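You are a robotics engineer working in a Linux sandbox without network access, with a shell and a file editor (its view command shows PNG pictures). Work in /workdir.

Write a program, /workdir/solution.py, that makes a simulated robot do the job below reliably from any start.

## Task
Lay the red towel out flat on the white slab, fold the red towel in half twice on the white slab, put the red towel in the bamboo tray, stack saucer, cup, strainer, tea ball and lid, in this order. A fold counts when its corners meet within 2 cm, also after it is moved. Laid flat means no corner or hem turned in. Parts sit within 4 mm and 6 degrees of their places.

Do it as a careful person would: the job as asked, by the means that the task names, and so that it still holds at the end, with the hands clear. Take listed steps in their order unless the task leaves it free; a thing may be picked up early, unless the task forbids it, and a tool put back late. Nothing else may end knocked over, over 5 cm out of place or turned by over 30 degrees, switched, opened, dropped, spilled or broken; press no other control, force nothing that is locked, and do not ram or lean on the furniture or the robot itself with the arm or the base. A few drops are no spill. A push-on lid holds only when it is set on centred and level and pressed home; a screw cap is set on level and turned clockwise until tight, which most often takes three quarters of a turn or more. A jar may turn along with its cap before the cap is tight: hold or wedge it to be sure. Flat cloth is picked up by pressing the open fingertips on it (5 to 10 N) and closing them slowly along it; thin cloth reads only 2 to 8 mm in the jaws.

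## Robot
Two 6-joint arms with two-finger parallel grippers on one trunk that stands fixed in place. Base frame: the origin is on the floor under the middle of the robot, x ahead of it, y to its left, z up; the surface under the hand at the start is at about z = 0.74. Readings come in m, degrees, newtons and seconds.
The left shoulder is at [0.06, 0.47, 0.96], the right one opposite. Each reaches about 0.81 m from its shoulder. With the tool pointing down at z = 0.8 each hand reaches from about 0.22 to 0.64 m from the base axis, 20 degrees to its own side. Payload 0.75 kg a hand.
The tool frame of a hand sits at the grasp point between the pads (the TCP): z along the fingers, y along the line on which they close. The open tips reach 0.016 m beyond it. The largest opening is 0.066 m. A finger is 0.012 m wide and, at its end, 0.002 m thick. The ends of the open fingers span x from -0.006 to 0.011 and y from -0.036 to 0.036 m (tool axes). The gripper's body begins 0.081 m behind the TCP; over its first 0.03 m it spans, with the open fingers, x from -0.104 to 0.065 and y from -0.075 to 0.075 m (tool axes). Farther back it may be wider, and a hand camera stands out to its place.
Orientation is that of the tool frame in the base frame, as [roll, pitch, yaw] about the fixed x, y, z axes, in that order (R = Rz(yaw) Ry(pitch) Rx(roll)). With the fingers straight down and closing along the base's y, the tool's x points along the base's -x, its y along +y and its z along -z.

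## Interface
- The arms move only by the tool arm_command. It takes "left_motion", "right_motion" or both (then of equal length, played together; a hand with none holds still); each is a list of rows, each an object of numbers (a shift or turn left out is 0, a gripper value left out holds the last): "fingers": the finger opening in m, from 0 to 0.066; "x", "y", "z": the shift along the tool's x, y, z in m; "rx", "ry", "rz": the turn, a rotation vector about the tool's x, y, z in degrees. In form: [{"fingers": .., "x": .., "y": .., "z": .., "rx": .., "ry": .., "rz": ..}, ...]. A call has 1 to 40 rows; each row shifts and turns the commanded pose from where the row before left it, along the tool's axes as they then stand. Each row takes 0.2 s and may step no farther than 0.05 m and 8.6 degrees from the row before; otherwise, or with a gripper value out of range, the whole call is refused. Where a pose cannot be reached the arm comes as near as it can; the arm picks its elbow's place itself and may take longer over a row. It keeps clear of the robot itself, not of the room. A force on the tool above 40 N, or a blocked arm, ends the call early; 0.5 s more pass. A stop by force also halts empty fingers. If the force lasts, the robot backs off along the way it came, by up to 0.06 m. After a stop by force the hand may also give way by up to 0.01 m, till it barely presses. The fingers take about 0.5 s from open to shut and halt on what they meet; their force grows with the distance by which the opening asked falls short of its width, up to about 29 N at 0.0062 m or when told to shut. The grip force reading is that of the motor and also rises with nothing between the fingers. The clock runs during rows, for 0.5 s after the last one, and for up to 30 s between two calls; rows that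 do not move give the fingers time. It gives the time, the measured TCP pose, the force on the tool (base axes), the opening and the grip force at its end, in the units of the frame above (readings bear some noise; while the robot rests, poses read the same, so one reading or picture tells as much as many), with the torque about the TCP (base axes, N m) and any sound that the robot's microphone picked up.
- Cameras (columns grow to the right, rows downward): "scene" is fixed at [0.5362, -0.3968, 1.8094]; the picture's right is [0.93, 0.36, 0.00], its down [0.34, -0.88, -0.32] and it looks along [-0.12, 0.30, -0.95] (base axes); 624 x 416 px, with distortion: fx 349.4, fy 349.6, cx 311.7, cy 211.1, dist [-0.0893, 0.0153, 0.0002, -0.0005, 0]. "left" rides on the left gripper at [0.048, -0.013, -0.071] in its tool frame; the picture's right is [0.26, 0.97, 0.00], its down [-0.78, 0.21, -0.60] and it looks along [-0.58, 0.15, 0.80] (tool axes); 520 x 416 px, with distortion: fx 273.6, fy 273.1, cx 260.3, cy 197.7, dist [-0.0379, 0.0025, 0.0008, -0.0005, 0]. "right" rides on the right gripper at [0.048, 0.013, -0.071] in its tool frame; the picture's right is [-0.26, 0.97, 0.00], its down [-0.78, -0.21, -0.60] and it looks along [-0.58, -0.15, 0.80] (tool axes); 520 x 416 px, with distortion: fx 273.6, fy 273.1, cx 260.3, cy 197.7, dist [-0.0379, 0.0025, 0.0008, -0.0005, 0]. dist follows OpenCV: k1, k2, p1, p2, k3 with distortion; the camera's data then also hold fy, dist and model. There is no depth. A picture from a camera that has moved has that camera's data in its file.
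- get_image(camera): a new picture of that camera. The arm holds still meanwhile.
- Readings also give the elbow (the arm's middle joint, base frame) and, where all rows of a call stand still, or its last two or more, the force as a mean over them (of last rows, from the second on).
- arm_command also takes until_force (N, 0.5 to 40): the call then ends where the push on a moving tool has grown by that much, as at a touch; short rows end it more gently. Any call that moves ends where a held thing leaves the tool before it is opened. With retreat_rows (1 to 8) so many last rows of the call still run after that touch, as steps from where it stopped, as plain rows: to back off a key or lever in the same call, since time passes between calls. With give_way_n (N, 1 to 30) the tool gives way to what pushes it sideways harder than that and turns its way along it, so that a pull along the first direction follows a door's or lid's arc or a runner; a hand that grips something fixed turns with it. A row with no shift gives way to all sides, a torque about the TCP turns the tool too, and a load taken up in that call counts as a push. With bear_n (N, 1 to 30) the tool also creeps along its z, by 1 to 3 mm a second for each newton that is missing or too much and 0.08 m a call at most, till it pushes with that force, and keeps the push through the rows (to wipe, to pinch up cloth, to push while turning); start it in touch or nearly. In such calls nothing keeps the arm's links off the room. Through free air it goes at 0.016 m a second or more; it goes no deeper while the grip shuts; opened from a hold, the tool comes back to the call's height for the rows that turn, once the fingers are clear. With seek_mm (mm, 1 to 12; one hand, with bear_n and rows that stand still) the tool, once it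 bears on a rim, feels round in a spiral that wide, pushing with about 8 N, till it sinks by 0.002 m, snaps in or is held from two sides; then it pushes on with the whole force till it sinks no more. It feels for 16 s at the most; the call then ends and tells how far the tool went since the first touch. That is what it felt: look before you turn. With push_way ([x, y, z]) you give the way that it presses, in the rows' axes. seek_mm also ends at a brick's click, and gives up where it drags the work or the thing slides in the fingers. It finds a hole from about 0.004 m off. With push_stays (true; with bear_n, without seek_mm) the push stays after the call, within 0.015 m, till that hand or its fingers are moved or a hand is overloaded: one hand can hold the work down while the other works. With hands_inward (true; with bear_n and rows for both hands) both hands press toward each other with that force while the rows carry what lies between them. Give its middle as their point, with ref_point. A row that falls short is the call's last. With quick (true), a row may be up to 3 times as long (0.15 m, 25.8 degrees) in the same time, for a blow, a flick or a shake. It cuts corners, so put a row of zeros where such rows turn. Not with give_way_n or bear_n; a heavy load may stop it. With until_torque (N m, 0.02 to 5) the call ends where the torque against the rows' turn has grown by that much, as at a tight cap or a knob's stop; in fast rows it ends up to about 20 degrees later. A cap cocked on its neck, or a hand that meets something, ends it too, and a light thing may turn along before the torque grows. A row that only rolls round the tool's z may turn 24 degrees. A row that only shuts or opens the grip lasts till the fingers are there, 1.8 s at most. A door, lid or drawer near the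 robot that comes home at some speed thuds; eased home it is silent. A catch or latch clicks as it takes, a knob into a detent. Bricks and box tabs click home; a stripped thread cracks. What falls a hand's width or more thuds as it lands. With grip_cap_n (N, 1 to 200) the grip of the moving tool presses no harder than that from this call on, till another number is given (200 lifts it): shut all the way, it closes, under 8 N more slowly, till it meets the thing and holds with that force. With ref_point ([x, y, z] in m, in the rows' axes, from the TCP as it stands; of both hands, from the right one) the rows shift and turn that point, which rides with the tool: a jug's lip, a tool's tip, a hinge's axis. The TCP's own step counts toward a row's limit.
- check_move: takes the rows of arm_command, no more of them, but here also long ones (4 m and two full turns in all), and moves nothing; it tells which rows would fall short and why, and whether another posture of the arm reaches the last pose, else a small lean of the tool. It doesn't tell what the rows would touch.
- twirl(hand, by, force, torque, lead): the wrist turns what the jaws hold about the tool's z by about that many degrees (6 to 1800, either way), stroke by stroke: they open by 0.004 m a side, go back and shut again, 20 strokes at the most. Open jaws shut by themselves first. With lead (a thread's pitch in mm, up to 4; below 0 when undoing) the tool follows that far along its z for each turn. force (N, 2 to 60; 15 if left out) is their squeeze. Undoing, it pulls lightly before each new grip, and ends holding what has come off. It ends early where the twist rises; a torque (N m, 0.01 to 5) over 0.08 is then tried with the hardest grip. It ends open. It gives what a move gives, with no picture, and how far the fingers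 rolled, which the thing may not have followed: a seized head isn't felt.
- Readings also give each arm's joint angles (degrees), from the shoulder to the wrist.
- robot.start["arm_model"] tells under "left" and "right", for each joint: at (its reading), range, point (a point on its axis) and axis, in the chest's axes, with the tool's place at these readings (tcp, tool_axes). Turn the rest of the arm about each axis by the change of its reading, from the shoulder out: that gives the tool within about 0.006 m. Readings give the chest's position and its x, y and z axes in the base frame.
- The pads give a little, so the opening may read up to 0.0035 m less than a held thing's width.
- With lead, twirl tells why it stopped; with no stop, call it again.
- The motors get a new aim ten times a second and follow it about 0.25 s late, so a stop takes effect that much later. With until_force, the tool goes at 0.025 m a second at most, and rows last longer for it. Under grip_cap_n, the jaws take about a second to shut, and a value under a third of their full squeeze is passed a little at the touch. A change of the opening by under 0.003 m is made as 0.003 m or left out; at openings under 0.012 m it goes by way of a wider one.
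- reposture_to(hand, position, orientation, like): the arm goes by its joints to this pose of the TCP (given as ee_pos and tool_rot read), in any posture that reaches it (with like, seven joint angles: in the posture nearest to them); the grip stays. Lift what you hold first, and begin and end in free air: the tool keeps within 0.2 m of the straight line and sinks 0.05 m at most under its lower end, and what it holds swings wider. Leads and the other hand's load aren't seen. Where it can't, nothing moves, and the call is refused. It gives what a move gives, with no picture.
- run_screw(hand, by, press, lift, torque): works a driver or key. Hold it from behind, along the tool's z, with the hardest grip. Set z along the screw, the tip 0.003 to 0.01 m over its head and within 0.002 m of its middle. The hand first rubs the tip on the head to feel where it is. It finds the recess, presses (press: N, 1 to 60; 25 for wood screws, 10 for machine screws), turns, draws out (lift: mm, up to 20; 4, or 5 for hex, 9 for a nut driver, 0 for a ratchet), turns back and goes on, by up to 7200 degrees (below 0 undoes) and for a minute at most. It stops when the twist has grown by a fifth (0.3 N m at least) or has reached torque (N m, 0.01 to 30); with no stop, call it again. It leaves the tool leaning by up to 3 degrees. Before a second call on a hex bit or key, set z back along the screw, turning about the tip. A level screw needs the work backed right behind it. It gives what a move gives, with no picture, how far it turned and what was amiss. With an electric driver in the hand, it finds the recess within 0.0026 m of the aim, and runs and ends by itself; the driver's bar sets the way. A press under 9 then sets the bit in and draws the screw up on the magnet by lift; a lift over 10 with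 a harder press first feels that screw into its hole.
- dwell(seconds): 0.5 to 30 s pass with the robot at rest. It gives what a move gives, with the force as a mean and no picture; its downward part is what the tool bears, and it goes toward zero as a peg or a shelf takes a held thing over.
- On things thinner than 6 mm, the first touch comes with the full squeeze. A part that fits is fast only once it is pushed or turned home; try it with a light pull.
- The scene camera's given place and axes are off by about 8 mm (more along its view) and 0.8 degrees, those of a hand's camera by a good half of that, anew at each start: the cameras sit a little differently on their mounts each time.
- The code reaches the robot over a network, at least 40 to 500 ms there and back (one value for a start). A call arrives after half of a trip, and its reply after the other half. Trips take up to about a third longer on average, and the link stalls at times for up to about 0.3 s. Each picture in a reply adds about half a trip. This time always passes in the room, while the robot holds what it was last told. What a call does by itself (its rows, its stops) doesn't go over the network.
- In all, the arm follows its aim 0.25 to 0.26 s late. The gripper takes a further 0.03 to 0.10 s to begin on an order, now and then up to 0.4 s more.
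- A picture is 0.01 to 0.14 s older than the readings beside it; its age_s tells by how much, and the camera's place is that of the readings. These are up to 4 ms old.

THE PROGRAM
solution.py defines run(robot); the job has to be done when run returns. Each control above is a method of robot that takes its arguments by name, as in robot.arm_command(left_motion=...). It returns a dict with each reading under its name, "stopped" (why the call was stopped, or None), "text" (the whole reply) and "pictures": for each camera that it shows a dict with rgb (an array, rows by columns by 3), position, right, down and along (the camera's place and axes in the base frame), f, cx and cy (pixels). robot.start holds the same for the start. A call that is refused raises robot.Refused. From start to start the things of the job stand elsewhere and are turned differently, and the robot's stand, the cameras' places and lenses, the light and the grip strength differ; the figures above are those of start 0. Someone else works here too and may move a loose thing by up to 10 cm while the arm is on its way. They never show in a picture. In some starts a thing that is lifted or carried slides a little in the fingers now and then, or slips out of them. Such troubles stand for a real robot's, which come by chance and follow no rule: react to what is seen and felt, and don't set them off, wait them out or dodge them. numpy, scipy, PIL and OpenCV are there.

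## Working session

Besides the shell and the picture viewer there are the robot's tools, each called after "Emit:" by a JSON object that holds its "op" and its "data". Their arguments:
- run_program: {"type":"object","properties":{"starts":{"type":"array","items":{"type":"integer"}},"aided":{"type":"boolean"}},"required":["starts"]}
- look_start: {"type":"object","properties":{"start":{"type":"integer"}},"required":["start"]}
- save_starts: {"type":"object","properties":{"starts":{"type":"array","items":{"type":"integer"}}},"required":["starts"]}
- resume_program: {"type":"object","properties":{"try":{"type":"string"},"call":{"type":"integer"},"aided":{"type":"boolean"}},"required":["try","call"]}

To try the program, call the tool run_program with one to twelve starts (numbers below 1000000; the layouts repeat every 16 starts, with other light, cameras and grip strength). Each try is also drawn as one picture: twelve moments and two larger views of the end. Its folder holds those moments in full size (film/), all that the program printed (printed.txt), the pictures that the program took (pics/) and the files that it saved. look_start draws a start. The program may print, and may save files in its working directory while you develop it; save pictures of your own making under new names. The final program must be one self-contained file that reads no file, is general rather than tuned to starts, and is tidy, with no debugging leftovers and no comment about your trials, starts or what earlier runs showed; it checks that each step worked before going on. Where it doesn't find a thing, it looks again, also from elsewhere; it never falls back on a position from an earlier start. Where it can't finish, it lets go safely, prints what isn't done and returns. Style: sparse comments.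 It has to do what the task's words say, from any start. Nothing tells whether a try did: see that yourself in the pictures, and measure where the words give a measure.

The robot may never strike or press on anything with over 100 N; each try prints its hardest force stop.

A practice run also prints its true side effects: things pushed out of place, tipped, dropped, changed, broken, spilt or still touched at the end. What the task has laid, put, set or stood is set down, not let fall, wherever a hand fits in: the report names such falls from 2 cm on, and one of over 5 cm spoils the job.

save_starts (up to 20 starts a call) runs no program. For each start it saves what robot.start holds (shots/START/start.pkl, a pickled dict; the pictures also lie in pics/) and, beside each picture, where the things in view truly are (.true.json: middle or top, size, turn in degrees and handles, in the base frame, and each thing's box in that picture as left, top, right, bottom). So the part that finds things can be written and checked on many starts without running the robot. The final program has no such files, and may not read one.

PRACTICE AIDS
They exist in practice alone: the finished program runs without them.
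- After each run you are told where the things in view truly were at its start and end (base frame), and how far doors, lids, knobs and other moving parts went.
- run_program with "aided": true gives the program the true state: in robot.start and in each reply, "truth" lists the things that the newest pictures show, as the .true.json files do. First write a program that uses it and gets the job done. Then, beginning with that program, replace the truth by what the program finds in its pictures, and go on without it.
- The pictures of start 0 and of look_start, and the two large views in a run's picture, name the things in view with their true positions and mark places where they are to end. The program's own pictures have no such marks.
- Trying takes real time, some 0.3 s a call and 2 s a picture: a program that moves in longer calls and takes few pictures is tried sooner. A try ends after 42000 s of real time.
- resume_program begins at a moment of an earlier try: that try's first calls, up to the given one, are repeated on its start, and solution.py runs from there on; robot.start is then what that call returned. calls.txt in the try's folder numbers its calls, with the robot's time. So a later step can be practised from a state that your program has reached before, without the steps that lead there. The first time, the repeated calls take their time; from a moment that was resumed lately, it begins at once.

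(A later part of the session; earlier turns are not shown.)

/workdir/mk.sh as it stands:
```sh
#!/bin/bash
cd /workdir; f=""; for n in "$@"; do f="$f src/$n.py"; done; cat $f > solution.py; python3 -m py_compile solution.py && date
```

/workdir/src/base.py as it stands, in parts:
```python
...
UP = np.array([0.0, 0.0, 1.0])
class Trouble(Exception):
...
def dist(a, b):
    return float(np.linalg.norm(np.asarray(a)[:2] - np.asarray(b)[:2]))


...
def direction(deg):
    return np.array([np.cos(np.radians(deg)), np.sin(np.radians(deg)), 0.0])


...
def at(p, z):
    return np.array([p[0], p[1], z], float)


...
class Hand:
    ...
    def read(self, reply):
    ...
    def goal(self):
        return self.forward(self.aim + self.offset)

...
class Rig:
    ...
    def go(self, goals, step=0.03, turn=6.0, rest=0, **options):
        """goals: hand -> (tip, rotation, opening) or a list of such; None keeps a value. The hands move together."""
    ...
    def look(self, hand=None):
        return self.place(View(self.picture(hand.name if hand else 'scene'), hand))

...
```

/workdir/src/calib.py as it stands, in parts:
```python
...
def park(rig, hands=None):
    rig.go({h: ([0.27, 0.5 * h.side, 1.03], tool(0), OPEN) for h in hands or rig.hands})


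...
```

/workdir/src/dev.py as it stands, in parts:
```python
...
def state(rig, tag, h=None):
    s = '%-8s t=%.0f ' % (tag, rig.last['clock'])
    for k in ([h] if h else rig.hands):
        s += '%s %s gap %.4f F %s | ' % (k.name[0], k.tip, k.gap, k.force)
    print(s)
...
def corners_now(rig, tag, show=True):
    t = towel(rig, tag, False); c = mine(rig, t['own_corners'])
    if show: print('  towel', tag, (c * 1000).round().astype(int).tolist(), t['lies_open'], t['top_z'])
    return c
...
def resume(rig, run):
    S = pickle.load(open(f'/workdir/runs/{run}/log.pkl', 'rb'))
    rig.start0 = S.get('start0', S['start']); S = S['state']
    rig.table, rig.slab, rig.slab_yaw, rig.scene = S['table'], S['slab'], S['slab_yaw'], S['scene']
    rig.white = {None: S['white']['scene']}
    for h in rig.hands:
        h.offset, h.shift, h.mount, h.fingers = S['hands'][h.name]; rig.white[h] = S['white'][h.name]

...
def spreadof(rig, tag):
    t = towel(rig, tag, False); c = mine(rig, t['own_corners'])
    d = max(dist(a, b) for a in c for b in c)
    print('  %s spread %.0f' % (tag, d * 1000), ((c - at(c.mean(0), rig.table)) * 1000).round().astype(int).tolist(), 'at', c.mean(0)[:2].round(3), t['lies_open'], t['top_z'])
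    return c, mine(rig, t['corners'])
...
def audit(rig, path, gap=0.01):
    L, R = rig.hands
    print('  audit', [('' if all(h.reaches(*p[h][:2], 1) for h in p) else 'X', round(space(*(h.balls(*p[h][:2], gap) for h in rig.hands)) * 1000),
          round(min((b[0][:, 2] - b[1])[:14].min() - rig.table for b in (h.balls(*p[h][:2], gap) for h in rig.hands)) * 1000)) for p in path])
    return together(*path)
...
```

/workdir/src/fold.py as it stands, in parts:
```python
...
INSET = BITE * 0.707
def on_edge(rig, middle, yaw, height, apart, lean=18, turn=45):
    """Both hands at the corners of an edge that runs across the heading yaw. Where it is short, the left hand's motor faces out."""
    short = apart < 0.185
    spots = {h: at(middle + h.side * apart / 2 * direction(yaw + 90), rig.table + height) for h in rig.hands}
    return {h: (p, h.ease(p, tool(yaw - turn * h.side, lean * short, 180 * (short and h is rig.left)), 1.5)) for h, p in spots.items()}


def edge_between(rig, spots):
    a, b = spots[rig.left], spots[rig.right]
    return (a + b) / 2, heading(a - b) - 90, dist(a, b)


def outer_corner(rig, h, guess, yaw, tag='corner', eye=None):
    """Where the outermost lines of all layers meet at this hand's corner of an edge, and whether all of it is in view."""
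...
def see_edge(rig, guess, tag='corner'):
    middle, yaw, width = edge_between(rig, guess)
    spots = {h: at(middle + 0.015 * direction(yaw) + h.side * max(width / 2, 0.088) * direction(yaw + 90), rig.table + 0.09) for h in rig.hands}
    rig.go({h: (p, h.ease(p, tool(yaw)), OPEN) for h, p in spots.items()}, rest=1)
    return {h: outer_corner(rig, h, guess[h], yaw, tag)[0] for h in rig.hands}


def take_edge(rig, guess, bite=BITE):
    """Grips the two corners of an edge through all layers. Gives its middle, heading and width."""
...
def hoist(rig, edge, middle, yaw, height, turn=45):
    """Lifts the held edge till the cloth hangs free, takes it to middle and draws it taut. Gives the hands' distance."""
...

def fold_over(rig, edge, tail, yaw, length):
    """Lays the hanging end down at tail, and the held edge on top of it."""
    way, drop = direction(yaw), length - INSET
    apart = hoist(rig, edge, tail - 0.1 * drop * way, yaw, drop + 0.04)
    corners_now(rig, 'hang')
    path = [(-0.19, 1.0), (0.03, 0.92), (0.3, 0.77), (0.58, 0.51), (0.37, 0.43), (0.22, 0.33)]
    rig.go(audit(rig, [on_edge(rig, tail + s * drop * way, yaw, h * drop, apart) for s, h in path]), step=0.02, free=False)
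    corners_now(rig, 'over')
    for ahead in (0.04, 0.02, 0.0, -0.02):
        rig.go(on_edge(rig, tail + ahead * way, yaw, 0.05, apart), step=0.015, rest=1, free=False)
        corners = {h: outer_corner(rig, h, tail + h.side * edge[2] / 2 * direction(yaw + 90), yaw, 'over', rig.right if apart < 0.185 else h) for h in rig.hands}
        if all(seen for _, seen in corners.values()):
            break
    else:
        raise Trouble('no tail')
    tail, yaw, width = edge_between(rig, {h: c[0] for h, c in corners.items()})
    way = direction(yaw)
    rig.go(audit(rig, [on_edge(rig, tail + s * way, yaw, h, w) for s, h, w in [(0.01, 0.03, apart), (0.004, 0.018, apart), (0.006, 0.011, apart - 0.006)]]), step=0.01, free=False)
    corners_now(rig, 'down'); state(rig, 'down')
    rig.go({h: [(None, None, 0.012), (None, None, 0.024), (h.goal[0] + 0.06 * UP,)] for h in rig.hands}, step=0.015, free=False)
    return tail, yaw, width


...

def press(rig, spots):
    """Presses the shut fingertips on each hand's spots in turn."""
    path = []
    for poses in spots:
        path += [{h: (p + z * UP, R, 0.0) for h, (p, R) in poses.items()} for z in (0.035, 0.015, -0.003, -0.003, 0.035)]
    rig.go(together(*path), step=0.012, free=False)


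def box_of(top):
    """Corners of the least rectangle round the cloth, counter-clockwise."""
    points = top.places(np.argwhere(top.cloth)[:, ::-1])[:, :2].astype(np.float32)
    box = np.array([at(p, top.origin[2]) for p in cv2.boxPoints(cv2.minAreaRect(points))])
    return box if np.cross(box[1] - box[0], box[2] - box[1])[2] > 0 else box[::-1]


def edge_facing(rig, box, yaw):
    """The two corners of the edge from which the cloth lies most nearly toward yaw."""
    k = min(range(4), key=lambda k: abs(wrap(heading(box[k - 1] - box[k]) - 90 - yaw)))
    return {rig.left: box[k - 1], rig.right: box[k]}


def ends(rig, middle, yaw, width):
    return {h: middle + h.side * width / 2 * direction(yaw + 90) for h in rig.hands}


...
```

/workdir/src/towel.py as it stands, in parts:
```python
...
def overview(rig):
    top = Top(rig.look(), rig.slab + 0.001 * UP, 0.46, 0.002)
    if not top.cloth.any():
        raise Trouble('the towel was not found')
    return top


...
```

Emit:
{"op": "resume_program", "data": {"try": "048_start9", "call": 202, "aided": true}}

```text
start 9: the program ran to its end; ended at 366 s after 34 calls; force stops 0; side effects: towel tray was pushed out of place; tea towel is still touched; picture: runs/050_start9/film.png
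truly, at the start (base frame, m): red towel middle [0.563, 0.052, 0.76], its own corners [[0.603, 0.163, 0.741], [0.512, 0.047, 0.741], [0.54, -0.07, 0.741], [0.663, 0.089, 0.741]], 22% lying open; white slab top [0.448, -0.02, 0.74], turned -90.0 degrees; towel tray top [0.435, -0.298, 0.746], turned -84.0 degrees; green saucer middle [0.303, 0.278, 0.757], turned -137.0 degrees; green tea cup middle [0.668, 0.216, 0.773], turned -141.0 degrees; tea strainer middle [0.464, 0.261, 0.771], turned 169.0 degrees; pressed tea ball middle [0.53, 0.27, 0.762], turned -87.0 degrees; green cup lid middle [0.551, 0.357, 0.766], turned -88.0 degrees; bamboo tray middle [0.435, -0.298, 0.751], turned -84.0 degrees
truly, at the end (base frame, m): red towel middle [0.341, 0.016, 0.891], its own corners [[0.281, -0.03, 1.0], [0.277, -0.029, 0.982], [0.271, -0.044, 0.764], [0.274, -0.06, 0.774]], 8% lying open; white slab top [0.448, -0.02, 0.74], turned -90.0 degrees; towel tray top [0.423, -0.451, 0.746], turned -90.0 degrees; green saucer middle [0.303, 0.278, 0.757], turned -137.0 degrees; green tea cup middle [0.668, 0.216, 0.773], turned -141.0 degrees; tea strainer middle [0.464, 0.261, 0.771], turned 169.0 degrees; pressed tea ball middle [0.53, 0.27, 0.762], turned -87.0 degrees; green cup lid middle [0.551, 0.357, 0.766], turned -88.0 degrees; tea board middle [0.415, 0.309, 0.747], turned -86.0 degrees
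VARIANT ['slow','shake slow','swing']
slow
  hang     hands s -22 h 300  tail s,t,h [[20, -74, 89], [20, -86, 100]]
  land     hands s -21 h 211  tail s,t,h [[14, -74, 1], [15, -86, 10]]
  land     hands s 19 h 204  tail s,t,h [[28, -70, 1], [28, -81, 4]]
  land     hands s 59 h 192  tail s,t,h [[43, -68, 1], [43, -79, 2]]
  land     hands s 99 h 169  tail s,t,h [[46, -65, 1], [44, -73, 2]]
  land     hands s 139 h 134  tail s,t,h [[54, -65, 1], [55, -72, 1]]
shake slow
  hang     hands s -24 h 426  tail s,t,h [[16, 40, 200], [17, 26, 202]]
  land     hands s -21 h 337  tail s,t,h [[19, 22, 107], [17, 9, 109]]
  land     hands s 14 h 344  tail s,t,h [[61, 25, 116], [59, 12, 118]]
  land     hands s 55 h 332  tail s,t,h [[93, 23, 102], [91, 11, 104]]
!! call not played 350.8 None ['left hand out of reach, approached as far as the arm can: row 2 (row 2: the arm is stretched; short by 0.012 m and 0.0 degrees)']
  land     hands s 68 h 323  tail s,t,h [[111, 27, 95], [109, 15, 96]]
  land     hands s 142 h 147  tail s,t,h [[139, -58, 1], [148, -61, 2]]
swing
  hang     hands s -16 h 299  tail s,t,h [[6, -86, 85], [17, -95, 100]]
  swung    hands s 120 h 145  tail s,t,h [[65, -85, 1], [66, -93, 1]]
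```

```bash
cd /workdir && cat src/towel.py src/dev.py src/tray.py src/e24.py src/e25.py src/e6.py
```

```text
# ---------------------------------------------------------------- handling the towel

LONG, SHORT = 0.39, 0.27
BITE = 0.022        # how far inside a corner the fingers close


def holds(h):
    return 0.0003 < h.gap < 0.016


def other(rig, h):
    return rig.right if h is rig.left else rig.left


def carry(h, p, tilt=0.0, yaw=None):
    p = np.array(p, float)
    return p, h.lean(p, yaw, tilt)


def overview(rig):
    top = Top(rig.look(), rig.slab + 0.001 * UP, 0.46, 0.002)
    if not top.cloth.any():
        raise Trouble('the towel was not found')
    return top


def end_of(top, way):
    """The cloth's farthest point that way, and the way into the cloth from there."""
    cloth = top.places(np.argwhere(top.cloth)[:, ::-1])
    if not len(cloth):
        return None
    point = cloth[np.argmax(cloth @ way)]
    return point, unit(cloth[np.linalg.norm(cloth - point, axis=1) < 0.045].mean(0) - point)


def straddling(rig, h, p, inward):
    """A pose with the fingertips level, on both sides of the line from p inward as nearly as the arm can."""
    p = at(p, rig.table)
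    off = wrap(heading(inward) - h.bearing(p), 180)
    for share in np.linspace(1, 0, 10):
        yaw = h.bearing(p) + share * off
        tilt = h.tilt_for(p, yaw)
        if tilt is not None and (abs(tilt) <= 20 or share == 0):
            return p, tool(yaw, tilt)
    raise Trouble(f'the {h.name} hand does not reach the towel')


def hover(rig, spots, height=0.12):
    """Close views of these spots."""
    rig.go({h: (*carry(h, at(p, rig.table + height)), OPEN) for h, p in spots.items()})
    return {h: Top(rig.look(h, 'hover'), at(p, rig.table + 0.001), 0.13, 0.0008) for h, p in spots.items()}


def pinch(rig, poses, width=OPEN, force=1.0):
    """Gathers the cloth with the fingertips on the table, eases off to shut them, and lifts a little."""
    rig.go({h: [(p + 0.05 * UP, R, width), (p + 0.012 * UP, R)] for h, (p, R) in poses.items()})
    rig.settle(poses, 0.002)
    rig.go({h: (p - 0.002 * UP, R) for h, (p, R) in poses.items()}, step=0.005, free=False)
    down = {h: h.aim for h in poses}
    e1 = {h: h.tip - poses[h][0] for h in poses}
    for _ in range(3):
        rows = int(max(h.gap for h in poses) / 0.009) + 1
        if rig.send({h: [(h.pushing(-force * UP), w) for w in [None, *np.linspace(h.gap, 0.014, rows + 1)[1:]]] for h in poses}, free=False):
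            break
    for _ in range(3):
        if rig.send({h: [(down[h], 0)] * 2 for h in poses}, free=False):
            break
    for h in poses:
        rig.look(h, 'shut')
        print('  pinch', h.name, 'down', (e1[h] * 1000).round(1), 'shut', ((h.tip - poses[h][0]) * 1000).round(1), 'gap', h.gap, rig.last[h.name + '_grip_force'], 't', rig.last['clock'])
    return all(holds(h) for h in poses)


def let_go(rig, hands):
    """Opens, and leaves upward and back."""
    rig.go({h: [(None, None, 0.015), (None, None, 0.03), (h.tip + 0.05 * UP,), (*carry(h, at(h.tip, max(h.tip[2], rig.table) + 0.1)), OPEN)] for h in hands}, step=0.02)


def take_end(rig, h, guess, way):
    """Grips the cloth at its farthest point that way."""
    for bite in (BITE, BITE + 0.01, BITE + 0.02):
        for _ in range(3):
            end = end_of(hover(rig, {h: guess})[h], way)
            if end is None:
                return False
            guess, moved = end[0], dist(end[0], guess)
            if moved < 0.03:
                break
        if pinch(rig, {h: straddling(rig, h, end[0] + bite * end[1], end[1])}):
            return True
    return False


def trail(rig, h, length):
    """Lets the towel hang out from the hand, and lays its tail toward the other arm. Gives the way of the tail."""
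    near = np.array([rig.slab[0] - 0.13, h.side * max(h.side * rig.slab[1] - 0.13, -0.12), 0])
    far = np.array([rig.slab[0] + 0.08, rig.slab[1] + h.side * 0.14, 0])
    way, z = unit(near - far), rig.table
    rig.go({h: [carry(h, at(h.tip, z + 0.15), 15), carry(h, at((h.tip + near) / 2, z + 0.42), 35), carry(h, at(near, z + 0.47), 45)]}, rest=3)
    corners_now(rig, 'high')
    if holds(h):
        rig.go({h: [carry(h, at(near, z + length), 40), carry(h, at(near - 0.1 * way, z + length - 0.06), 35),
                    carry(h, at(far, z + 0.1), 20)]}, step=0.025)
    return way


def abreast(rig, x, y, height, width, tilt=0.0, yaw=50.0):
    return {h: carry(h, [x, y + h.side * width / 2, rig.table + height], tilt, -yaw * h.side) for h in rig.hands}


def stretch(rig, x, y, height, least, most):
    """Moves the hands apart till the cloth between them is taut, and gives that width."""
    left, right = rig.hands
    rig.go(abreast(rig, x, y, height, least, 35), step=0.025)
    for width in np.arange(least + 0.02, most + 0.04, 0.02):
        if not (holds(left) and holds(right)):
            break
        rig.go(abreast(rig, x, y, height, width, 35), step=0.006, free=False)
        apart = dist(left.tip, right.tip)
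        print('   w %.3f apart %.4f' % (width, apart), left.gap, right.gap)
        if width - apart > 0.014:
            return apart


def together(*poses):
    return {h: [p[h] for p in poses] for h in poses[0]}


def spread(rig, least, most, drop, x_end):
    """Stretches the towel between the hands, and lays it down while drawing it toward the robot."""
    y, x = rig.slab[1] / 2, rig.slab[0] + 0.08
    rig.go({h: carry(h, at(h.tip, rig.table + 0.14), 10) for h in rig.hands})
    width = stretch(rig, x, y, drop + 0.06, least, most)
    corners_now(rig, 'taut')
    if width is None:
        return False
    width -= 0.01
    rig.go(together(abreast(rig, x + 0.04, y, drop + 0.02, width, 35), abreast(rig, x - 0.04, y, drop - 0.05, width, 30),
                    abreast(rig, x_end + 0.06, y, 0.05, width, 10), abreast(rig, x_end, y, 0.015, width)), step=0.02)
    corners_now(rig, 'laid')
    return all(holds(h) for h in rig.hands)


def true_corner(rig, h, guess, within=0.06):
    for _ in range(2):
        found = [c for c in find_corners(hover(rig, {h: guess})[h]) if dist(c.point, guess) < within]
        print('   corners', [((c.point * 1000).round()[:2].tolist(), c.flaws.round(1).tolist()) for c in found[:2]])
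        if not found:
            return None
        if dist(found[0].point, guess) < 0.02:
            break
        guess = found[0].point
    return found[0] if found[0].flaw < 1.2 else None


def open_up(rig, top):
    """From any heap to a towel that lies nearly flat."""
    way = np.array([-1.0, 0, 0])
    point = end_of(top, way)[0]
    h = min(rig.hands, key=lambda h: dist(h.shoulder, point))
    if not take_end(rig, h, point, way):
        return
    length = 0.3
    for _ in range(4):
        way = trail(rig, h, length)
        if not holds(h):
            return
        corners_now(rig, 'tail')
        point = end_of(overview(rig), way)[0]
        length = np.linalg.norm(h.tip - point) + 0.02
        print('  tail', point, 'length %.3f' % length)
        if length < 0.36:
            rig.go({h: carry(h, at(h.tip, rig.table + 0.03))})
            let_go(rig, [h])
            park(rig, [h])
        h = other(rig, h)
        if not take_end(rig, h, point, way):
            return
        if holds(other(rig, h)):
            break
        length = 0.41
    else:
        return
    if not spread(rig, length - 0.05, np.hypot(LONG, SHORT), 0.21, rig.slab[0] - 0.18):
        return
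    h = rig.right
    let_go(rig, [h])
    point = end_of(overview(rig), unit([1.0, 0.6 * h.side, 0]))[0]
    corner = true_corner(rig, h, point)
    if corner and pinch(rig, {h: straddling(rig, h, corner.point + BITE * corner.inward, corner.inward)}):
        spread(rig, LONG - 0.08, LONG, SHORT, rig.slab[0] - 0.18)

import pickle
np.set_printoptions(precision=4, suppress=True, linewidth=200)
LOG, MOVES = [], []
def truth(rig, name='red towel', reply=None):
    for t in (reply or rig.last).get('truth') or []:
        if t['name'] == name: return t
_look = Rig.look
def look(self, hand=None, tag=''):
    v = _look(self, hand); LOG[-1].update(p=v.p, R=v.R, tag=tag, table=self.table); return v
Rig.look = look
_picture = Rig.picture
def picture(self, cam, tag=''):
    pic = _picture(self, cam)
    LOG.append(dict(tag=tag, cam=cam, pic=pic, truth=self.seen.get('truth'), q={h.name: h.q.copy() for h in self.hands}, gap={h.name: h.gap for h in self.hands}, off={h.name: h.offset.copy() for h in self.hands}, clock=self.last['clock'], call=len(MOVES)))
    return pic
Rig.picture = picture
_send = Rig.send
def send(self, tracks, **o):
    ok = _send(self, tracks, **o)
    MOVES.append({h.name: dict(aim=h.aim.copy(), goal=h.goal[0], order=h.order.copy(), q=h.q.copy(), F=h.force.copy(), gap=h.gap, moved=h in tracks, tip=h.tip) for h in self.hands} | dict(ok=ok, stopped=self.last['stopped'], clock=self.last['clock'], text=self.last['text'], n=len(next(iter(tracks.values()))), o=o))
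    if not ok and not o.get('until_force'): print('!! call not played', self.last['clock'], self.last['stopped'], [l for l in self.last['text'].split('\n') if 'short' in l])
    return ok
Rig.send = send
def state(rig, tag, h=None):
    s = '%-8s t=%.0f ' % (tag, rig.last['clock'])
    for k in ([h] if h else rig.hands):
        s += '%s %s gap %.4f F %s | ' % (k.name[0], k.tip, k.gap, k.force)
    print(s)
def towel(rig, tag, show=True):
    rig.look(None, tag)
    t = truth(rig, reply=rig.seen)
    if t and show: print('  towel', tag, t['own_corners'], t['lies_open'], t['top_z'], {k: v for k, v in t.items() if k not in ('name', 'centre', 'corners', 'own_corners', 'lies_open', 'top_z', 'box')} or '')
    return t
def save(**extra):
    pickle.dump(dict(pics=LOG, moves=MOVES, **extra), open('log.pkl', 'wb'))

def mine(rig, p):
    s = np.array(truth(rig, 'white slab', rig.start0)['top'])
    return (np.array(p) - s) @ about_z(rig.slab_yaw).T + rig.slab
def corners_now(rig, tag, show=True):
    t = towel(rig, tag, False); c = mine(rig, t['own_corners'])
    if show: print('  towel', tag, (c * 1000).round().astype(int).tolist(), t['lies_open'], t['top_z'])
    return c
def keep(rig):
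    return dict(table=rig.table, slab=rig.slab, slab_yaw=rig.slab_yaw, scene=rig.scene, hands={h.name: (h.offset, h.shift, h.mount, h.fingers) for h in rig.hands},
                white={h.name if h else 'scene': w for h, w in rig.white.items()})
def resume(rig, run):
    S = pickle.load(open(f'/workdir/runs/{run}/log.pkl', 'rb'))
    rig.start0 = S.get('start0', S['start']); S = S['state']
    rig.table, rig.slab, rig.slab_yaw, rig.scene = S['table'], S['slab'], S['slab_yaw'], S['scene']
    rig.white = {None: S['white']['scene']}
    for h in rig.hands:
        h.offset, h.shift, h.mount, h.fingers = S['hands'][h.name]; rig.white[h] = S['white'][h.name]

def run(robot):
    rig = Rig(robot); rig.start0 = robot.start
    try: job(rig)
    except Trouble as e: print('TROUBLE', e)
    finally: save(start=robot.start, start0=rig.start0, state=keep(rig))

def variant():
    lines = open('/workdir/variant.txt').read().strip().split('\n')
    open('/workdir/variant.txt', 'w').write('\n'.join(lines[1:]) + '\n')
    print('VARIANT', lines[0]); return eval(lines[0])
def spreadof(rig, tag):
    t = towel(rig, tag, False); c = mine(rig, t['own_corners'])
    d = max(dist(a, b) for a in c for b in c)
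    print('  %s spread %.0f' % (tag, d * 1000), ((c - at(c.mean(0), rig.table)) * 1000).round().astype(int).tolist(), 'at', c.mean(0)[:2].round(3), t['lies_open'], t['top_z'])
    return c, mine(rig, t['corners'])
def press_open(rig, hands, to=0.064, force=3):
    down = {h: h.aim for h in hands}
    rig.send({h: [(h.pushing(-force * UP), o) for o in np.linspace(0, to, int(to / 0.008) + 1)] for h in hands}, free=False)
    for h in hands: h.aim = down[h]
    rig.go({h: (h.goal[0] + 0.05 * UP,) for h in hands}, step=0.015)
def audit(rig, path, gap=0.01):
    L, R = rig.hands
    print('  audit', [('' if all(h.reaches(*p[h][:2], 1) for h in p) else 'X', round(space(*(h.balls(*p[h][:2], gap) for h in rig.hands)) * 1000),
          round(min((b[0][:, 2] - b[1])[:14].min() - rig.table for b in (h.balls(*p[h][:2], gap) for h in rig.hands)) * 1000)) for p in path])
    return together(*path)
def true_tray(rig):
    rig.look(None, 'tray'); t = truth(rig, 'towel tray', rig.seen)
    return at(mine(rig, t['top']), rig.table), wrap(t['yaw'] + 90 + np.degrees(rig.slab_yaw), 180)


# ---------------------------------------------------------------- the tray

TRAY = (0.26, 0.2)
WALL, RIM = 0.007, 0.022


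def slide_tray(rig, now, goal):
    """Takes the tray by the middle of its right rim; now and goal are (centre, heading of the long side)."""
    h = rig.right
    (p, R), (p2, R2) = [(at(c - (TRAY[1] - WALL) / 2 * direction(yaw + 90), rig.table + 0.011), tool(yaw)) for c, yaw in (now, goal)]
    rig.go({h: [(p + 0.1 * UP, R, 0.03), (p + 0.03 * UP,)]})
    rig.settle([h], 0.002)
    rig.go({h: [(p,), (None, None, 0), (None,), (None,)]}, step=0.012)
    held = 0.003 < h.gap < 0.012
    if held:
        rig.go({h: (p2 + 0.002 * UP, R2)}, step=0.02, turn=4)
    rig.go({h: [(None, None, 0.03), (None,), (h.goal[0] + 0.1 * UP,)]})
    return held

def slide(rig, centre, yaw, goal, turn):
    """Moves the flat towel under pressed fingertips."""
    def spots(c, a, height):
        return {h: (at(c + h.side * 0.14 * direction(a + 90) + (-0.06 if h is rig.left else -0.02) * direction(a), rig.table + height), tool(a - 45 * h.side), 0.03) for h in rig.hands}
    rig.go(audit(rig, [spots(centre, yaw, 0.08), spots(centre, yaw, 0.015)]))
    rig.go(spots(centre, yaw, -0.004), step=0.006, free=False)
    rig.go(audit(rig, [spots(centre + s * (goal - centre), yaw + s * (turn - yaw), -0.004) for s in (0.33, 0.67, 1)]), step=0.01, free=False)
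    state(rig, 'slid')
    rig.go(spots(goal, turn, 0.06), step=0.015)

def job(rig):
    L, R = rig.hands
    resume(rig, '019_start9'); z = rig.table
    slide_tray(rig, true_tray(rig), (np.array([0.43, -0.45, z]), 0.0)); park(rig)
    box = box_of(overview(rig)); m, yaw, w = edge_between(rig, edge_facing(rig, box, 0))
    slide(rig, box.mean(0), yaw, np.array([0.455, -0.075, z]), 20); park(rig)
    corners_now(rig, 'slid')
    edge = take_edge(rig, edge_facing(rig, box_of(overview(rig)), -70), 0.019)
    if not edge: return
    a = 45
    tail, yaw, width = fold_over(rig, edge, np.array([0.29, -0.02, z]) + SHORT / 2 * direction(a - 90), a, LONG)
    see_edge(rig, ends(rig, tail, yaw, width), 'fold1'); park(rig); corners_now(rig, 'fold1')

def job(rig):
    L, R = rig.hands
    resume(rig, '047_start9'); z = rig.table
    edge = take_edge(rig, edge_facing(rig, box_of(overview(rig)), -45), 0.025)
    if not edge: return
    a = 0
    tail, yaw, width = fold_forward(rig, edge, np.array([0.45, 0.02, z]), a, SHORT, {'in': 0.008})
    for h in rig.hands: rig.look(h, 'fold2')
    rig.go({h: (h.goal[0] + 0.05 * UP + 0.06 * h.side * direction(yaw + 90),) for h in rig.hands})
    see_edge(rig, ends(rig, tail - 0.06 * direction(yaw), yaw, width), 'fold2'); park(rig); spreadof(rig, 'fold2')

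def edges_of(corner, toward):
    return sorted(corner.edges, key=lambda e: -e @ toward)

def on_edge(rig, h, corner, toward, width, inset=0.012):
    a, b = edges_of(corner, toward)
    p = at(corner.point + (0.012 + width / 2) * a + inset * b, rig.table)
    yaw = h.bearing(p) + wrap(heading(a) + 90 - h.bearing(p), 180)
    return p, h.lean(p, yaw)

def any_corner(rig, h, guess):
    found = [c for c in find_corners(hover(rig, {h: guess + [-0.03, 0, 0]})[h]) if dist(c.point, guess) < 0.04]
    print('   corners', [((c.point * 1000).round()[:2].tolist(), c.flaws.round(1).tolist()) for c in found[:2]])
    return found[0]

MODE = 'edge'
def job(rig):
    L, R = rig.hands
    resume(rig, '014_start9'); s = rig.slab
    c = corners_now(rig, 'begin')
    C = {L: any_corner(rig, L, c[1]), R: any_corner(rig, R, c[0])}
    W = 0.06
    if MODE == 'straddle':
        P = {h: straddling(rig, h, k.point + BITE * k.inward, k.inward) for h, k in C.items()}; yaw = -45
    else:
        P = {h: on_edge(rig, h, k, C[other(rig, h)].point - k.point, W) for h, k in C.items()}; yaw = 0
    print([heading(-Rt[:, 0]) for p, Rt in P.values()])
    if not pinch(rig, P, width=W, force=5): return
    y = 0.015; w0 = dist(L.tip, R.tip)
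    A = lambda x, z, w: abreast(rig, x, y, z, w, 0, yaw)
    rig.go(together(A(0.42, 0.15, w0 - 0.03), A(0.32, 0.30, w0 - 0.03)), step=0.025)
    for w in (w0 - 0.01, w0 + 0.005):
        rig.go(A(0.32, 0.30, w), step=0.006, free=False); print(w, dist(L.tip, R.tip), L.gap, R.gap)
    w = dist(L.tip, R.tip) - 0.002
    corners_now(rig, 'taut')
    rig.go(together(A(0.28, 0.25, w), A(0.36, 0.19, w), A(0.5, 0.04, w), A(0.54, 0.012, w)), step=0.02)
    corners_now(rig, 'laid')
    rig.go(A(0.54, -0.002, w), step=0.007, free=False)
    tracks = {}
    for h in rig.hands:
        p, Rt = h.goal; tracks[h] = []
        for k in range(9):
            o = 0.008 * k
            h.aim = h.inverse(p + [0, h.side * o / 2 * (MODE != 'straddle'), 0], Rt, h.aim + h.offset) - h.offset
            tracks[h].append((h.pushing(-3 * UP), o))
    down = {h: h.aim for h in rig.hands}
    rig.send(tracks, free=False)
    for h in rig.hands: rig.look(h, 'opened'); h.aim = down[h]
    rig.go({h: (h.goal[0] + 0.04 * UP,) for h in rig.hands}, step=0.015)
    c = corners_now(rig, 'x', False)
    hover(rig, {L: c[1], R: c[0]}); hover(rig, {L: c[2], R: c[3]})
    park(rig)
    corners_now(rig, 'flat')
```

```bash
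cd /workdir && cat z.py && python3 z.py hang,land,swung 050_start9
```

```text
import pickle,cv2,numpy as np,sys
from mont import mont
# z.py tags runs : scene pictures zoomed round the towel, hand pictures whole
ims=[];lab=[]
for s in sys.argv[2:]:
    D=pickle.load(open(f'runs/{s}/log.pkl','rb'))
    for k,d in enumerate(D['pics']):
        if any(d['tag'].startswith(t) for t in sys.argv[1].split(',')):
            im=d['pic']['rgb'][...,::-1]
            if d['cam']=='scene':
                t=next((t for t in d['truth'] or [] if t['name']=='red towel'),None)
                b=t['box'] if t and 'box' in t else None
                if b is None:
                    f=im.astype(float);m=(f[...,2]>1.7*f[...,1])&(f[...,2]>90)&(f[...,1]<1.25*f[...,0]);ys,xs=np.nonzero(m);c=(np.median(xs),np.median(ys)) if len(xs) else (312,208)
                else: c=((b[0]+b[2])/2,(b[1]+b[3])/2)
                x=int(np.clip(c[0]-100,0,424));y=int(np.clip(c[1]-80,0,256))
                im=cv2.resize(im[y:y+160,x:x+200],(520,416),interpolation=cv2.INTER_CUBIC)
            ims.append(im);lab.append(f"{s[:3]}.{s[9:]} #{k} {d['tag']} {d['cam'][0]}")
n=len(ims);mont(ims,'v/m.png',3 if n<7 else 4 if n<13 else 5,0.9 if n<7 else 0.7 if n<13 else 0.58,labels=lab)
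```

View /workdir/v/m.png

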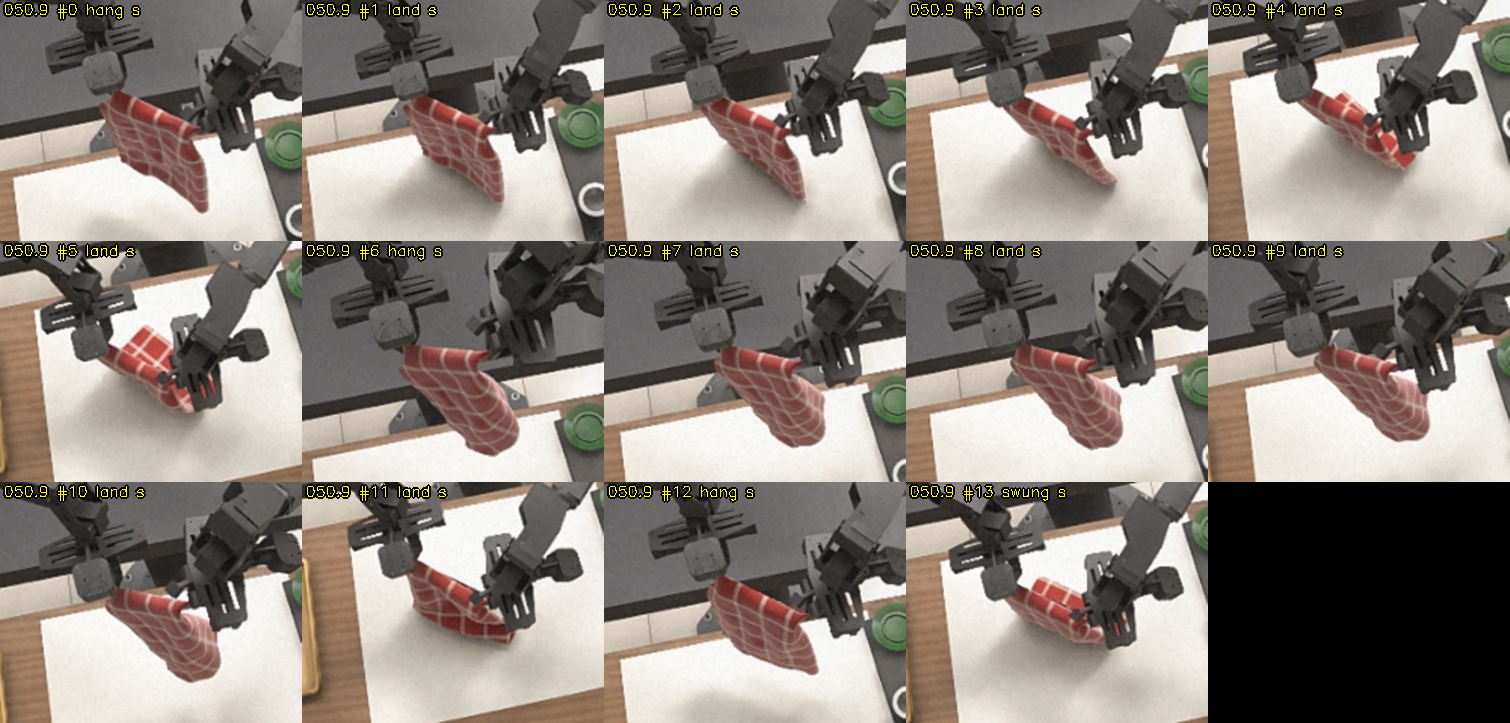

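```bash
cd /workdir
python3 - <<'E'
import re
s=open('src/fold.py').read()
a=s.index('def fold_over'); b=s.index('def press(')
new='''def fold_over(rig, edge, tail, yaw, path):
    """Lays the hanging end down at tail, and the held edge on top of it. path: (way ahead of tail, height)."""
    way = direction(yaw)
    apart = hoist(rig, edge, tail + path[0][0] * way, yaw, path[0][1] + 0.03)
    corners_now(rig, 'hang')
    for k in range(0, len(path), 3):
        rig.go(audit(rig, [on_edge(rig, tail + s * way, yaw, h, apart) for s, h in path[k:k + 3]]), step=0.014, free=False)
        corners_now(rig, 'over')
    for ahead in (0.04, 0.02, 0.0, -0.02):
        rig.go(on_edge(rig, tail + ahead * way, yaw, 0.05, apart), step=0.015, rest=1, free=False)
        corners = {h: outer_corner(rig, h, tail + h.side * edge[2] / 2 * direction(yaw + 90), yaw, 'over', rig.right if apart < 0.185 else h) for h in rig.hands}
        if all(seen for _, seen in corners.values()):
            break
    else:
        raise Trouble('no tail')
    tail, yaw, width = edge_between(rig, {h: c[0] for h, c in corners.items()})
    way = direction(yaw)
    rig.go(audit(rig, [on_edge(rig, tail + s * way, yaw, h, w) for s, h, w in [(0.01, 0.03, apart), (0.004, 0.018, apart), (0.006, 0.011, apart - 0.006)]]), step=0.01, free=False)
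    corners_now(rig, 'down'); state(rig, 'down')
    rig.go({h: [(None, None, 0.012), (None, None, 0.024), (h.goal[0] + 0.06 * UP,)] for h in rig.hands}, step=0.015, free=False)
    return tail, yaw, width


'''
open('src/fold_old.py','w').write(s)
open('src/fold.py','w').write(s[:a]+new+s[b:])
E
cat > src/e27.py <<'E'

def job(rig):
    L, R = rig.hands
    resume(rig, '047_start9'); z = rig.table
    edge = take_edge(rig, edge_facing(rig, box_of(overview(rig)), -45), 0.025)
    if not edge: return
    path = [(-0.115, 0.222), (-0.035, 0.203), (0.005, 0.191), (0.045, 0.166), (0.085, 0.131), (0.1, 0.105), (0.075, 0.085), (0.055, 0.07)]
    tail, yaw, width = fold_over(rig, edge, np.array([0.375, 0.03, z]), 0, path)
    for h in rig.hands: rig.look(h, 'fold2')
    rig.go({h: (h.goal[0] + 0.05 * UP + 0.06 * h.side * direction(yaw + 90),) for h in rig.hands})
    see_edge(rig, ends(rig, tail, yaw, width), 'fold2'); park(rig); spreadof(rig, 'fold2')
E
./mk.sh base cam calib cloth dev towel tray fold e27
```

```text
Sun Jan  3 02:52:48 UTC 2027
```

Emit:
{"op": "resume_program", "data": {"try": "047_start9", "call": 183, "aided": true}}

```text
start 9: the program ran to its end; ended at 323 s after 17 calls; force stops 0; side effects: towel tray was pushed out of place; tea towel is still touched; picture: runs/051_start9/film.png
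truly, at the start (base frame, m): red towel middle [0.563, 0.052, 0.76], its own corners [[0.603, 0.163, 0.741], [0.512, 0.047, 0.741], [0.54, -0.07, 0.741], [0.663, 0.089, 0.741]], 22% lying open; white slab top [0.448, -0.02, 0.74], turned -90.0 degrees; towel tray top [0.435, -0.298, 0.746], turned -84.0 degrees; green saucer middle [0.303, 0.278, 0.757], turned -137.0 degrees; green tea cup middle [0.668, 0.216, 0.773], turned -141.0 degrees; tea strainer middle [0.464, 0.261, 0.771], turned 169.0 degrees; pressed tea ball middle [0.53, 0.27, 0.762], turned -87.0 degrees; green cup lid middle [0.551, 0.357, 0.766], turned -88.0 degrees; bamboo tray middle [0.435, -0.298, 0.751], turned -84.0 degrees
truly, at the end (base frame, m): red towel middle [0.437, -0.066, 0.767], its own corners [[0.293, -0.07, 0.798], [0.301, -0.07, 0.801], [0.481, -0.209, 0.745], [0.485, -0.215, 0.747]], 41% lying open; white slab top [0.448, -0.02, 0.74], turned -90.0 degrees; towel tray top [0.423, -0.451, 0.746], turned -90.0 degrees; green saucer middle [0.303, 0.278, 0.757], turned -137.0 degrees; green tea cup middle [0.668, 0.216, 0.773], turned -141.0 degrees; tea strainer middle [0.464, 0.261, 0.771], turned 169.0 degrees; pressed tea ball middle [0.53, 0.27, 0.762], turned -87.0 degrees; green cup lid middle [0.551, 0.357, 0.766], turned -88.0 degrees; tea board middle [0.415, 0.309, 0.747], turned -86.0 degrees; bamboo tray middle [0.423, -0.451, 0.751], turned -90.0 degrees
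    corner left [403.  91.] True
    corner right [282. -61.] True
  audit [('', 21, 88)]
!! call not played 314.9 stopped in row 6 (right hand): the held thing left the tool; the commanded pose is now the measured one []
  pinch left down [ 0.7  1.8 -0.1] shut [-5.2 -3.  -0.6] gap 0.0023 27.8 t 319.6
  pinch right down [ 2.3  1.3 -0.5] shut [ 2.5  0.2 -0.8] gap 0.0044 4.1 t 319.6
  towel lifted [[294, -68, 797], [302, -68, 800], [483, -205, 744], [487, -211, 746]] 0.41 0.831
TROUBLE the left hand does not reach [0.32 0.09 0.99]
```

```bash
cd /workdir && python3 z.py hang,over,down,fold2 051_start9
```

```text
Traceback (most recent call last):
  File "/workdir/z.py", line 19, in <module>
    n=len(ims);mont(ims,'v/m.png',3 if n<7 else 4 if n<13 else 5,0.9 if n<7 else 0.7 if n<13 else 0.58,labels=lab)
               ~~~~^^^^^^^^^^^^^^^^^^^^^^^^^^^^^^^^^^^^^^^^^^^^^^^^^^^^^^^^^^^^^^^^^^^^^^^^^^^^^^^^^^^^^^^^^^^^^^^
  File "/workdir/mont.py", line 12, in mont
    H=max(i.shape[0] for i in ims);W=max(i.shape[1] for i in ims)
ValueError: max() iterable argument is empty
```

View /workdir/v/m.png

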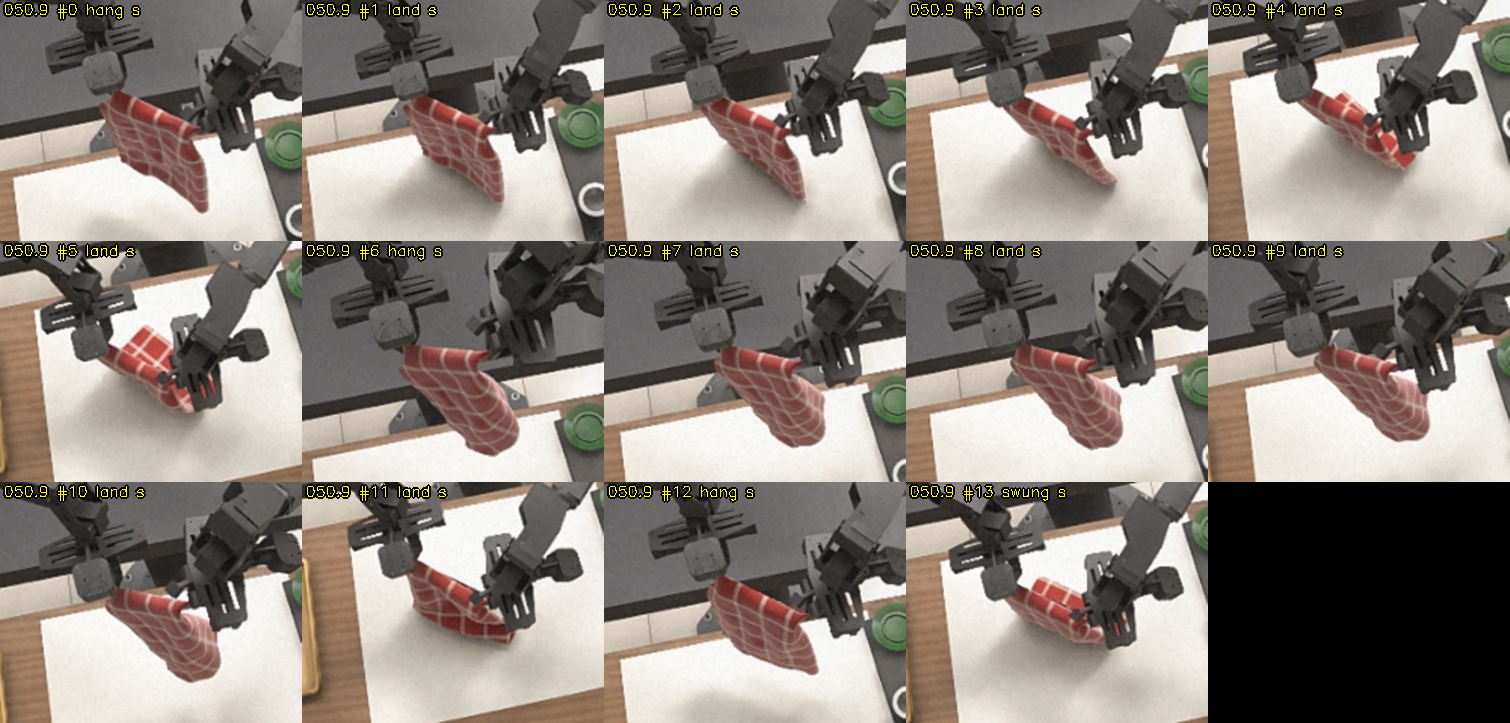

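```bash
cd /workdir && sed -i 's/np.array(\[0.375, 0.03, z\]), 0, path/np.array([0.385, 0.02, z]), -35, path/' src/e27.py && ./mk.sh base cam calib cloth dev towel tray fold e27
```

```text
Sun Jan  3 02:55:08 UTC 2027
```

Emit:
{"op": "resume_program", "data": {"try": "047_start9", "call": 183, "aided": true}}

```text
start 9: the program ran to its end; ended at 342 s after 38 calls; force stops 0; side effects: towel tray was pushed out of place; tea towel is still touched; picture: runs/052_start9/film.png
truly, at the start (base frame, m): red towel middle [0.563, 0.052, 0.76], its own corners [[0.603, 0.163, 0.741], [0.512, 0.047, 0.741], [0.54, -0.07, 0.741], [0.663, 0.089, 0.741]], 22% lying open; white slab top [0.448, -0.02, 0.74], turned -90.0 degrees; towel tray top [0.435, -0.298, 0.746], turned -84.0 degrees; green saucer middle [0.303, 0.278, 0.757], turned -137.0 degrees; green tea cup middle [0.668, 0.216, 0.773], turned -141.0 degrees; tea strainer middle [0.464, 0.261, 0.771], turned 169.0 degrees; pressed tea ball middle [0.53, 0.27, 0.762], turned -87.0 degrees; green cup lid middle [0.551, 0.357, 0.766], turned -88.0 degrees; bamboo tray middle [0.435, -0.298, 0.751], turned -84.0 degrees
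truly, at the end (base frame, m): red towel middle [0.408, 0.011, 0.76], its own corners [[0.32, -0.036, 0.803], [0.336, -0.034, 0.798], [0.31, -0.028, 0.744], [0.327, 0.02, 0.741]], 26% lying open; white slab top [0.448, -0.02, 0.74], turned -90.0 degrees; towel tray top [0.423, -0.451, 0.746], turned -90.0 degrees; green saucer middle [0.303, 0.278, 0.757], turned -137.0 degrees; green tea cup middle [0.668, 0.216, 0.773], turned -141.0 degrees; tea strainer middle [0.464, 0.261, 0.771], turned 169.0 degrees; pressed tea ball middle [0.53, 0.27, 0.762], turned -87.0 degrees; green cup lid middle [0.551, 0.357, 0.766], turned -88.0 degrees; tea board middle [0.415, 0.309, 0.747], turned -86.0 degrees; bamboo tray middle [0.423, -0.451, 0.751], turned -90.0 degrees
    corner left [403.  91.] True
    corner right [282. -61.] True
  audit [('', 20, 88)]
!! call not played 318.5 stopped in row 9 (right hand): the held thing left the tool; the commanded pose is now the measured one []
  pinch left down [-0.3 -0.9  1.4] shut [-0.7 -4.4  1.7] gap 0.0038 9.4 t 321.1
  pinch right down [2.  2.  1.1] shut [3.9 1.4 1.2] gap 0.0016 11.5 t 321.1
  towel lifted [[307, -67, 811], [323, -66, 807], [485, -211, 741], [476, -211, 746]] 0.4 0.832
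  audit [('', 71, 192), ('', 71, 318), ('', 71, 318), ('', 71, 318), ('', 71, 318)]
  taut 0.1630467908775154 0.15429266556921528 0.1553063848527607 0.0035 0.0016
  towel hang [[240, 21, 1002], [257, 23, 998], [248, 15, 766], [289, 35, 743]] 0.09 1.023
  audit [('', 71, 288), ('', 71, 269), ('', 71, 257)]
  towel over [[338, -49, 939], [354, -46, 934], [299, -16, 740], [312, 30, 740]] 0.19 0.959
  audit [('', 71, 232), ('', 71, 197), ('', 71, 171)]
  towel over [[414, -102, 856], [430, -100, 851], [310, -26, 742], [326, 20, 740]] 0.32 0.876
  audit [('', 71, 151), ('', 71, 136)]
  towel over [[380, -77, 822], [396, -75, 817], [310, -26, 743], [327, 21, 740]] 0.32 0.842
    over left [430. 119.] False
    over right [317. -36.] False
    over left [416. 127.] False
    over right [300. -22.] False
    over right [296. -18.] False
    over right [296. -18.] True
TROUBLE no tail
```

```bash
cd /workdir && python3 z.py hang,over,down,fold2 052_start9
```

```text
(no output)
```

View /workdir/v/m.png

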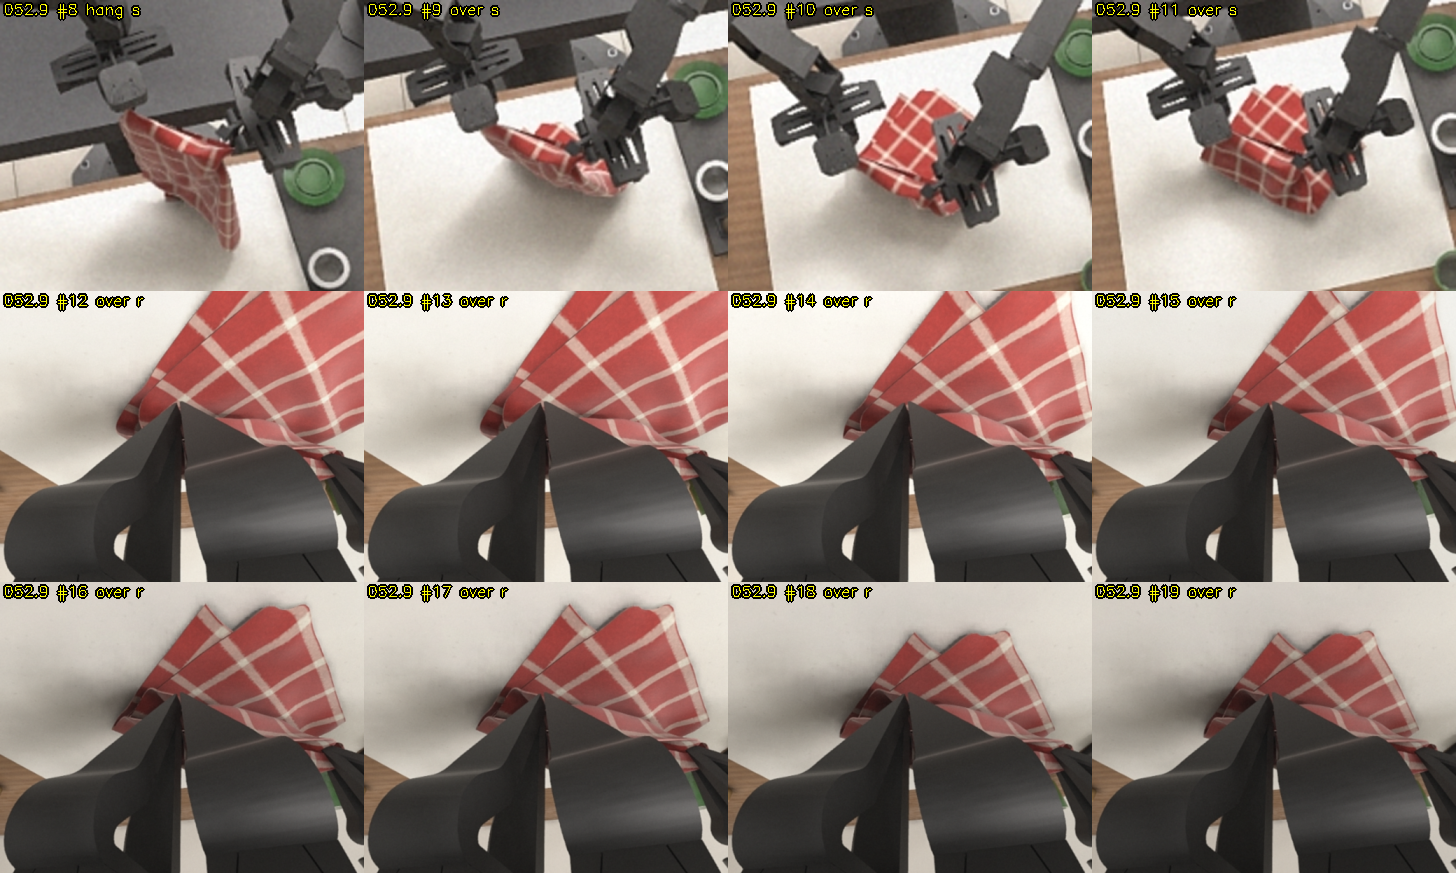

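```bash
cd /workdir
cat > src/e27.py <<'E'

def job(rig):
    L, R = rig.hands
    resume(rig, '047_start9'); z = rig.table
    edge = take_edge(rig, edge_facing(rig, box_of(overview(rig)), -45), 0.025)
    if not edge: return
    start, first, width = edge
    apart = width - 2 * INSET + 0.01
    def tell(tag, m0, yaw):
        c = corners_now(rig, tag, False); m = (L.tip + R.tip) / 2; way = direction(yaw)
        print('  %-8s hands s %.0f h %.0f  s,t,h' % (tag, (m - m0) @ way * 1000, (m[2] - z) * 1000), [((k - m0) @ np.array([way, direction(yaw + 90), UP]).T * 1000).round().astype(int).tolist() for k in c], 'pairs %.0f %.0f' % (np.linalg.norm(c[0] - c[1]) * 1000, np.linalg.norm(c[2] - c[3]) * 1000))
    start = at(start, z)
    for s, h in ((0.035, 0.06), (0.08, 0.15), (0.12, 0.23), (0.13, 0.31)):
        rig.go(on_edge(rig, start + s * direction(first), first, h, apart), step=0.012, free=False)
        if h == 0.06: apart = dist(L.tip, R.tip) + 0.008
        tell('lift', start, first)
    m0, yaw = np.array([0.29, 0.085, z]), -35
    rig.go(on_edge(rig, m0, yaw, 0.31, apart), step=0.015, rest=2, free=False); tell('hang', m0, yaw)
    for k, h in enumerate(np.arange(0.27, 0.195, -0.01)):
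        rig.go(on_edge(rig, m0 + 0.015 * k * direction(yaw), yaw, h, apart), step=0.012, free=False)
        tell('land', m0, yaw); rig.look(R, 'land')
E
./mk.sh base cam calib cloth dev towel tray fold e27
```

```text
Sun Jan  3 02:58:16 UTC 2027
```

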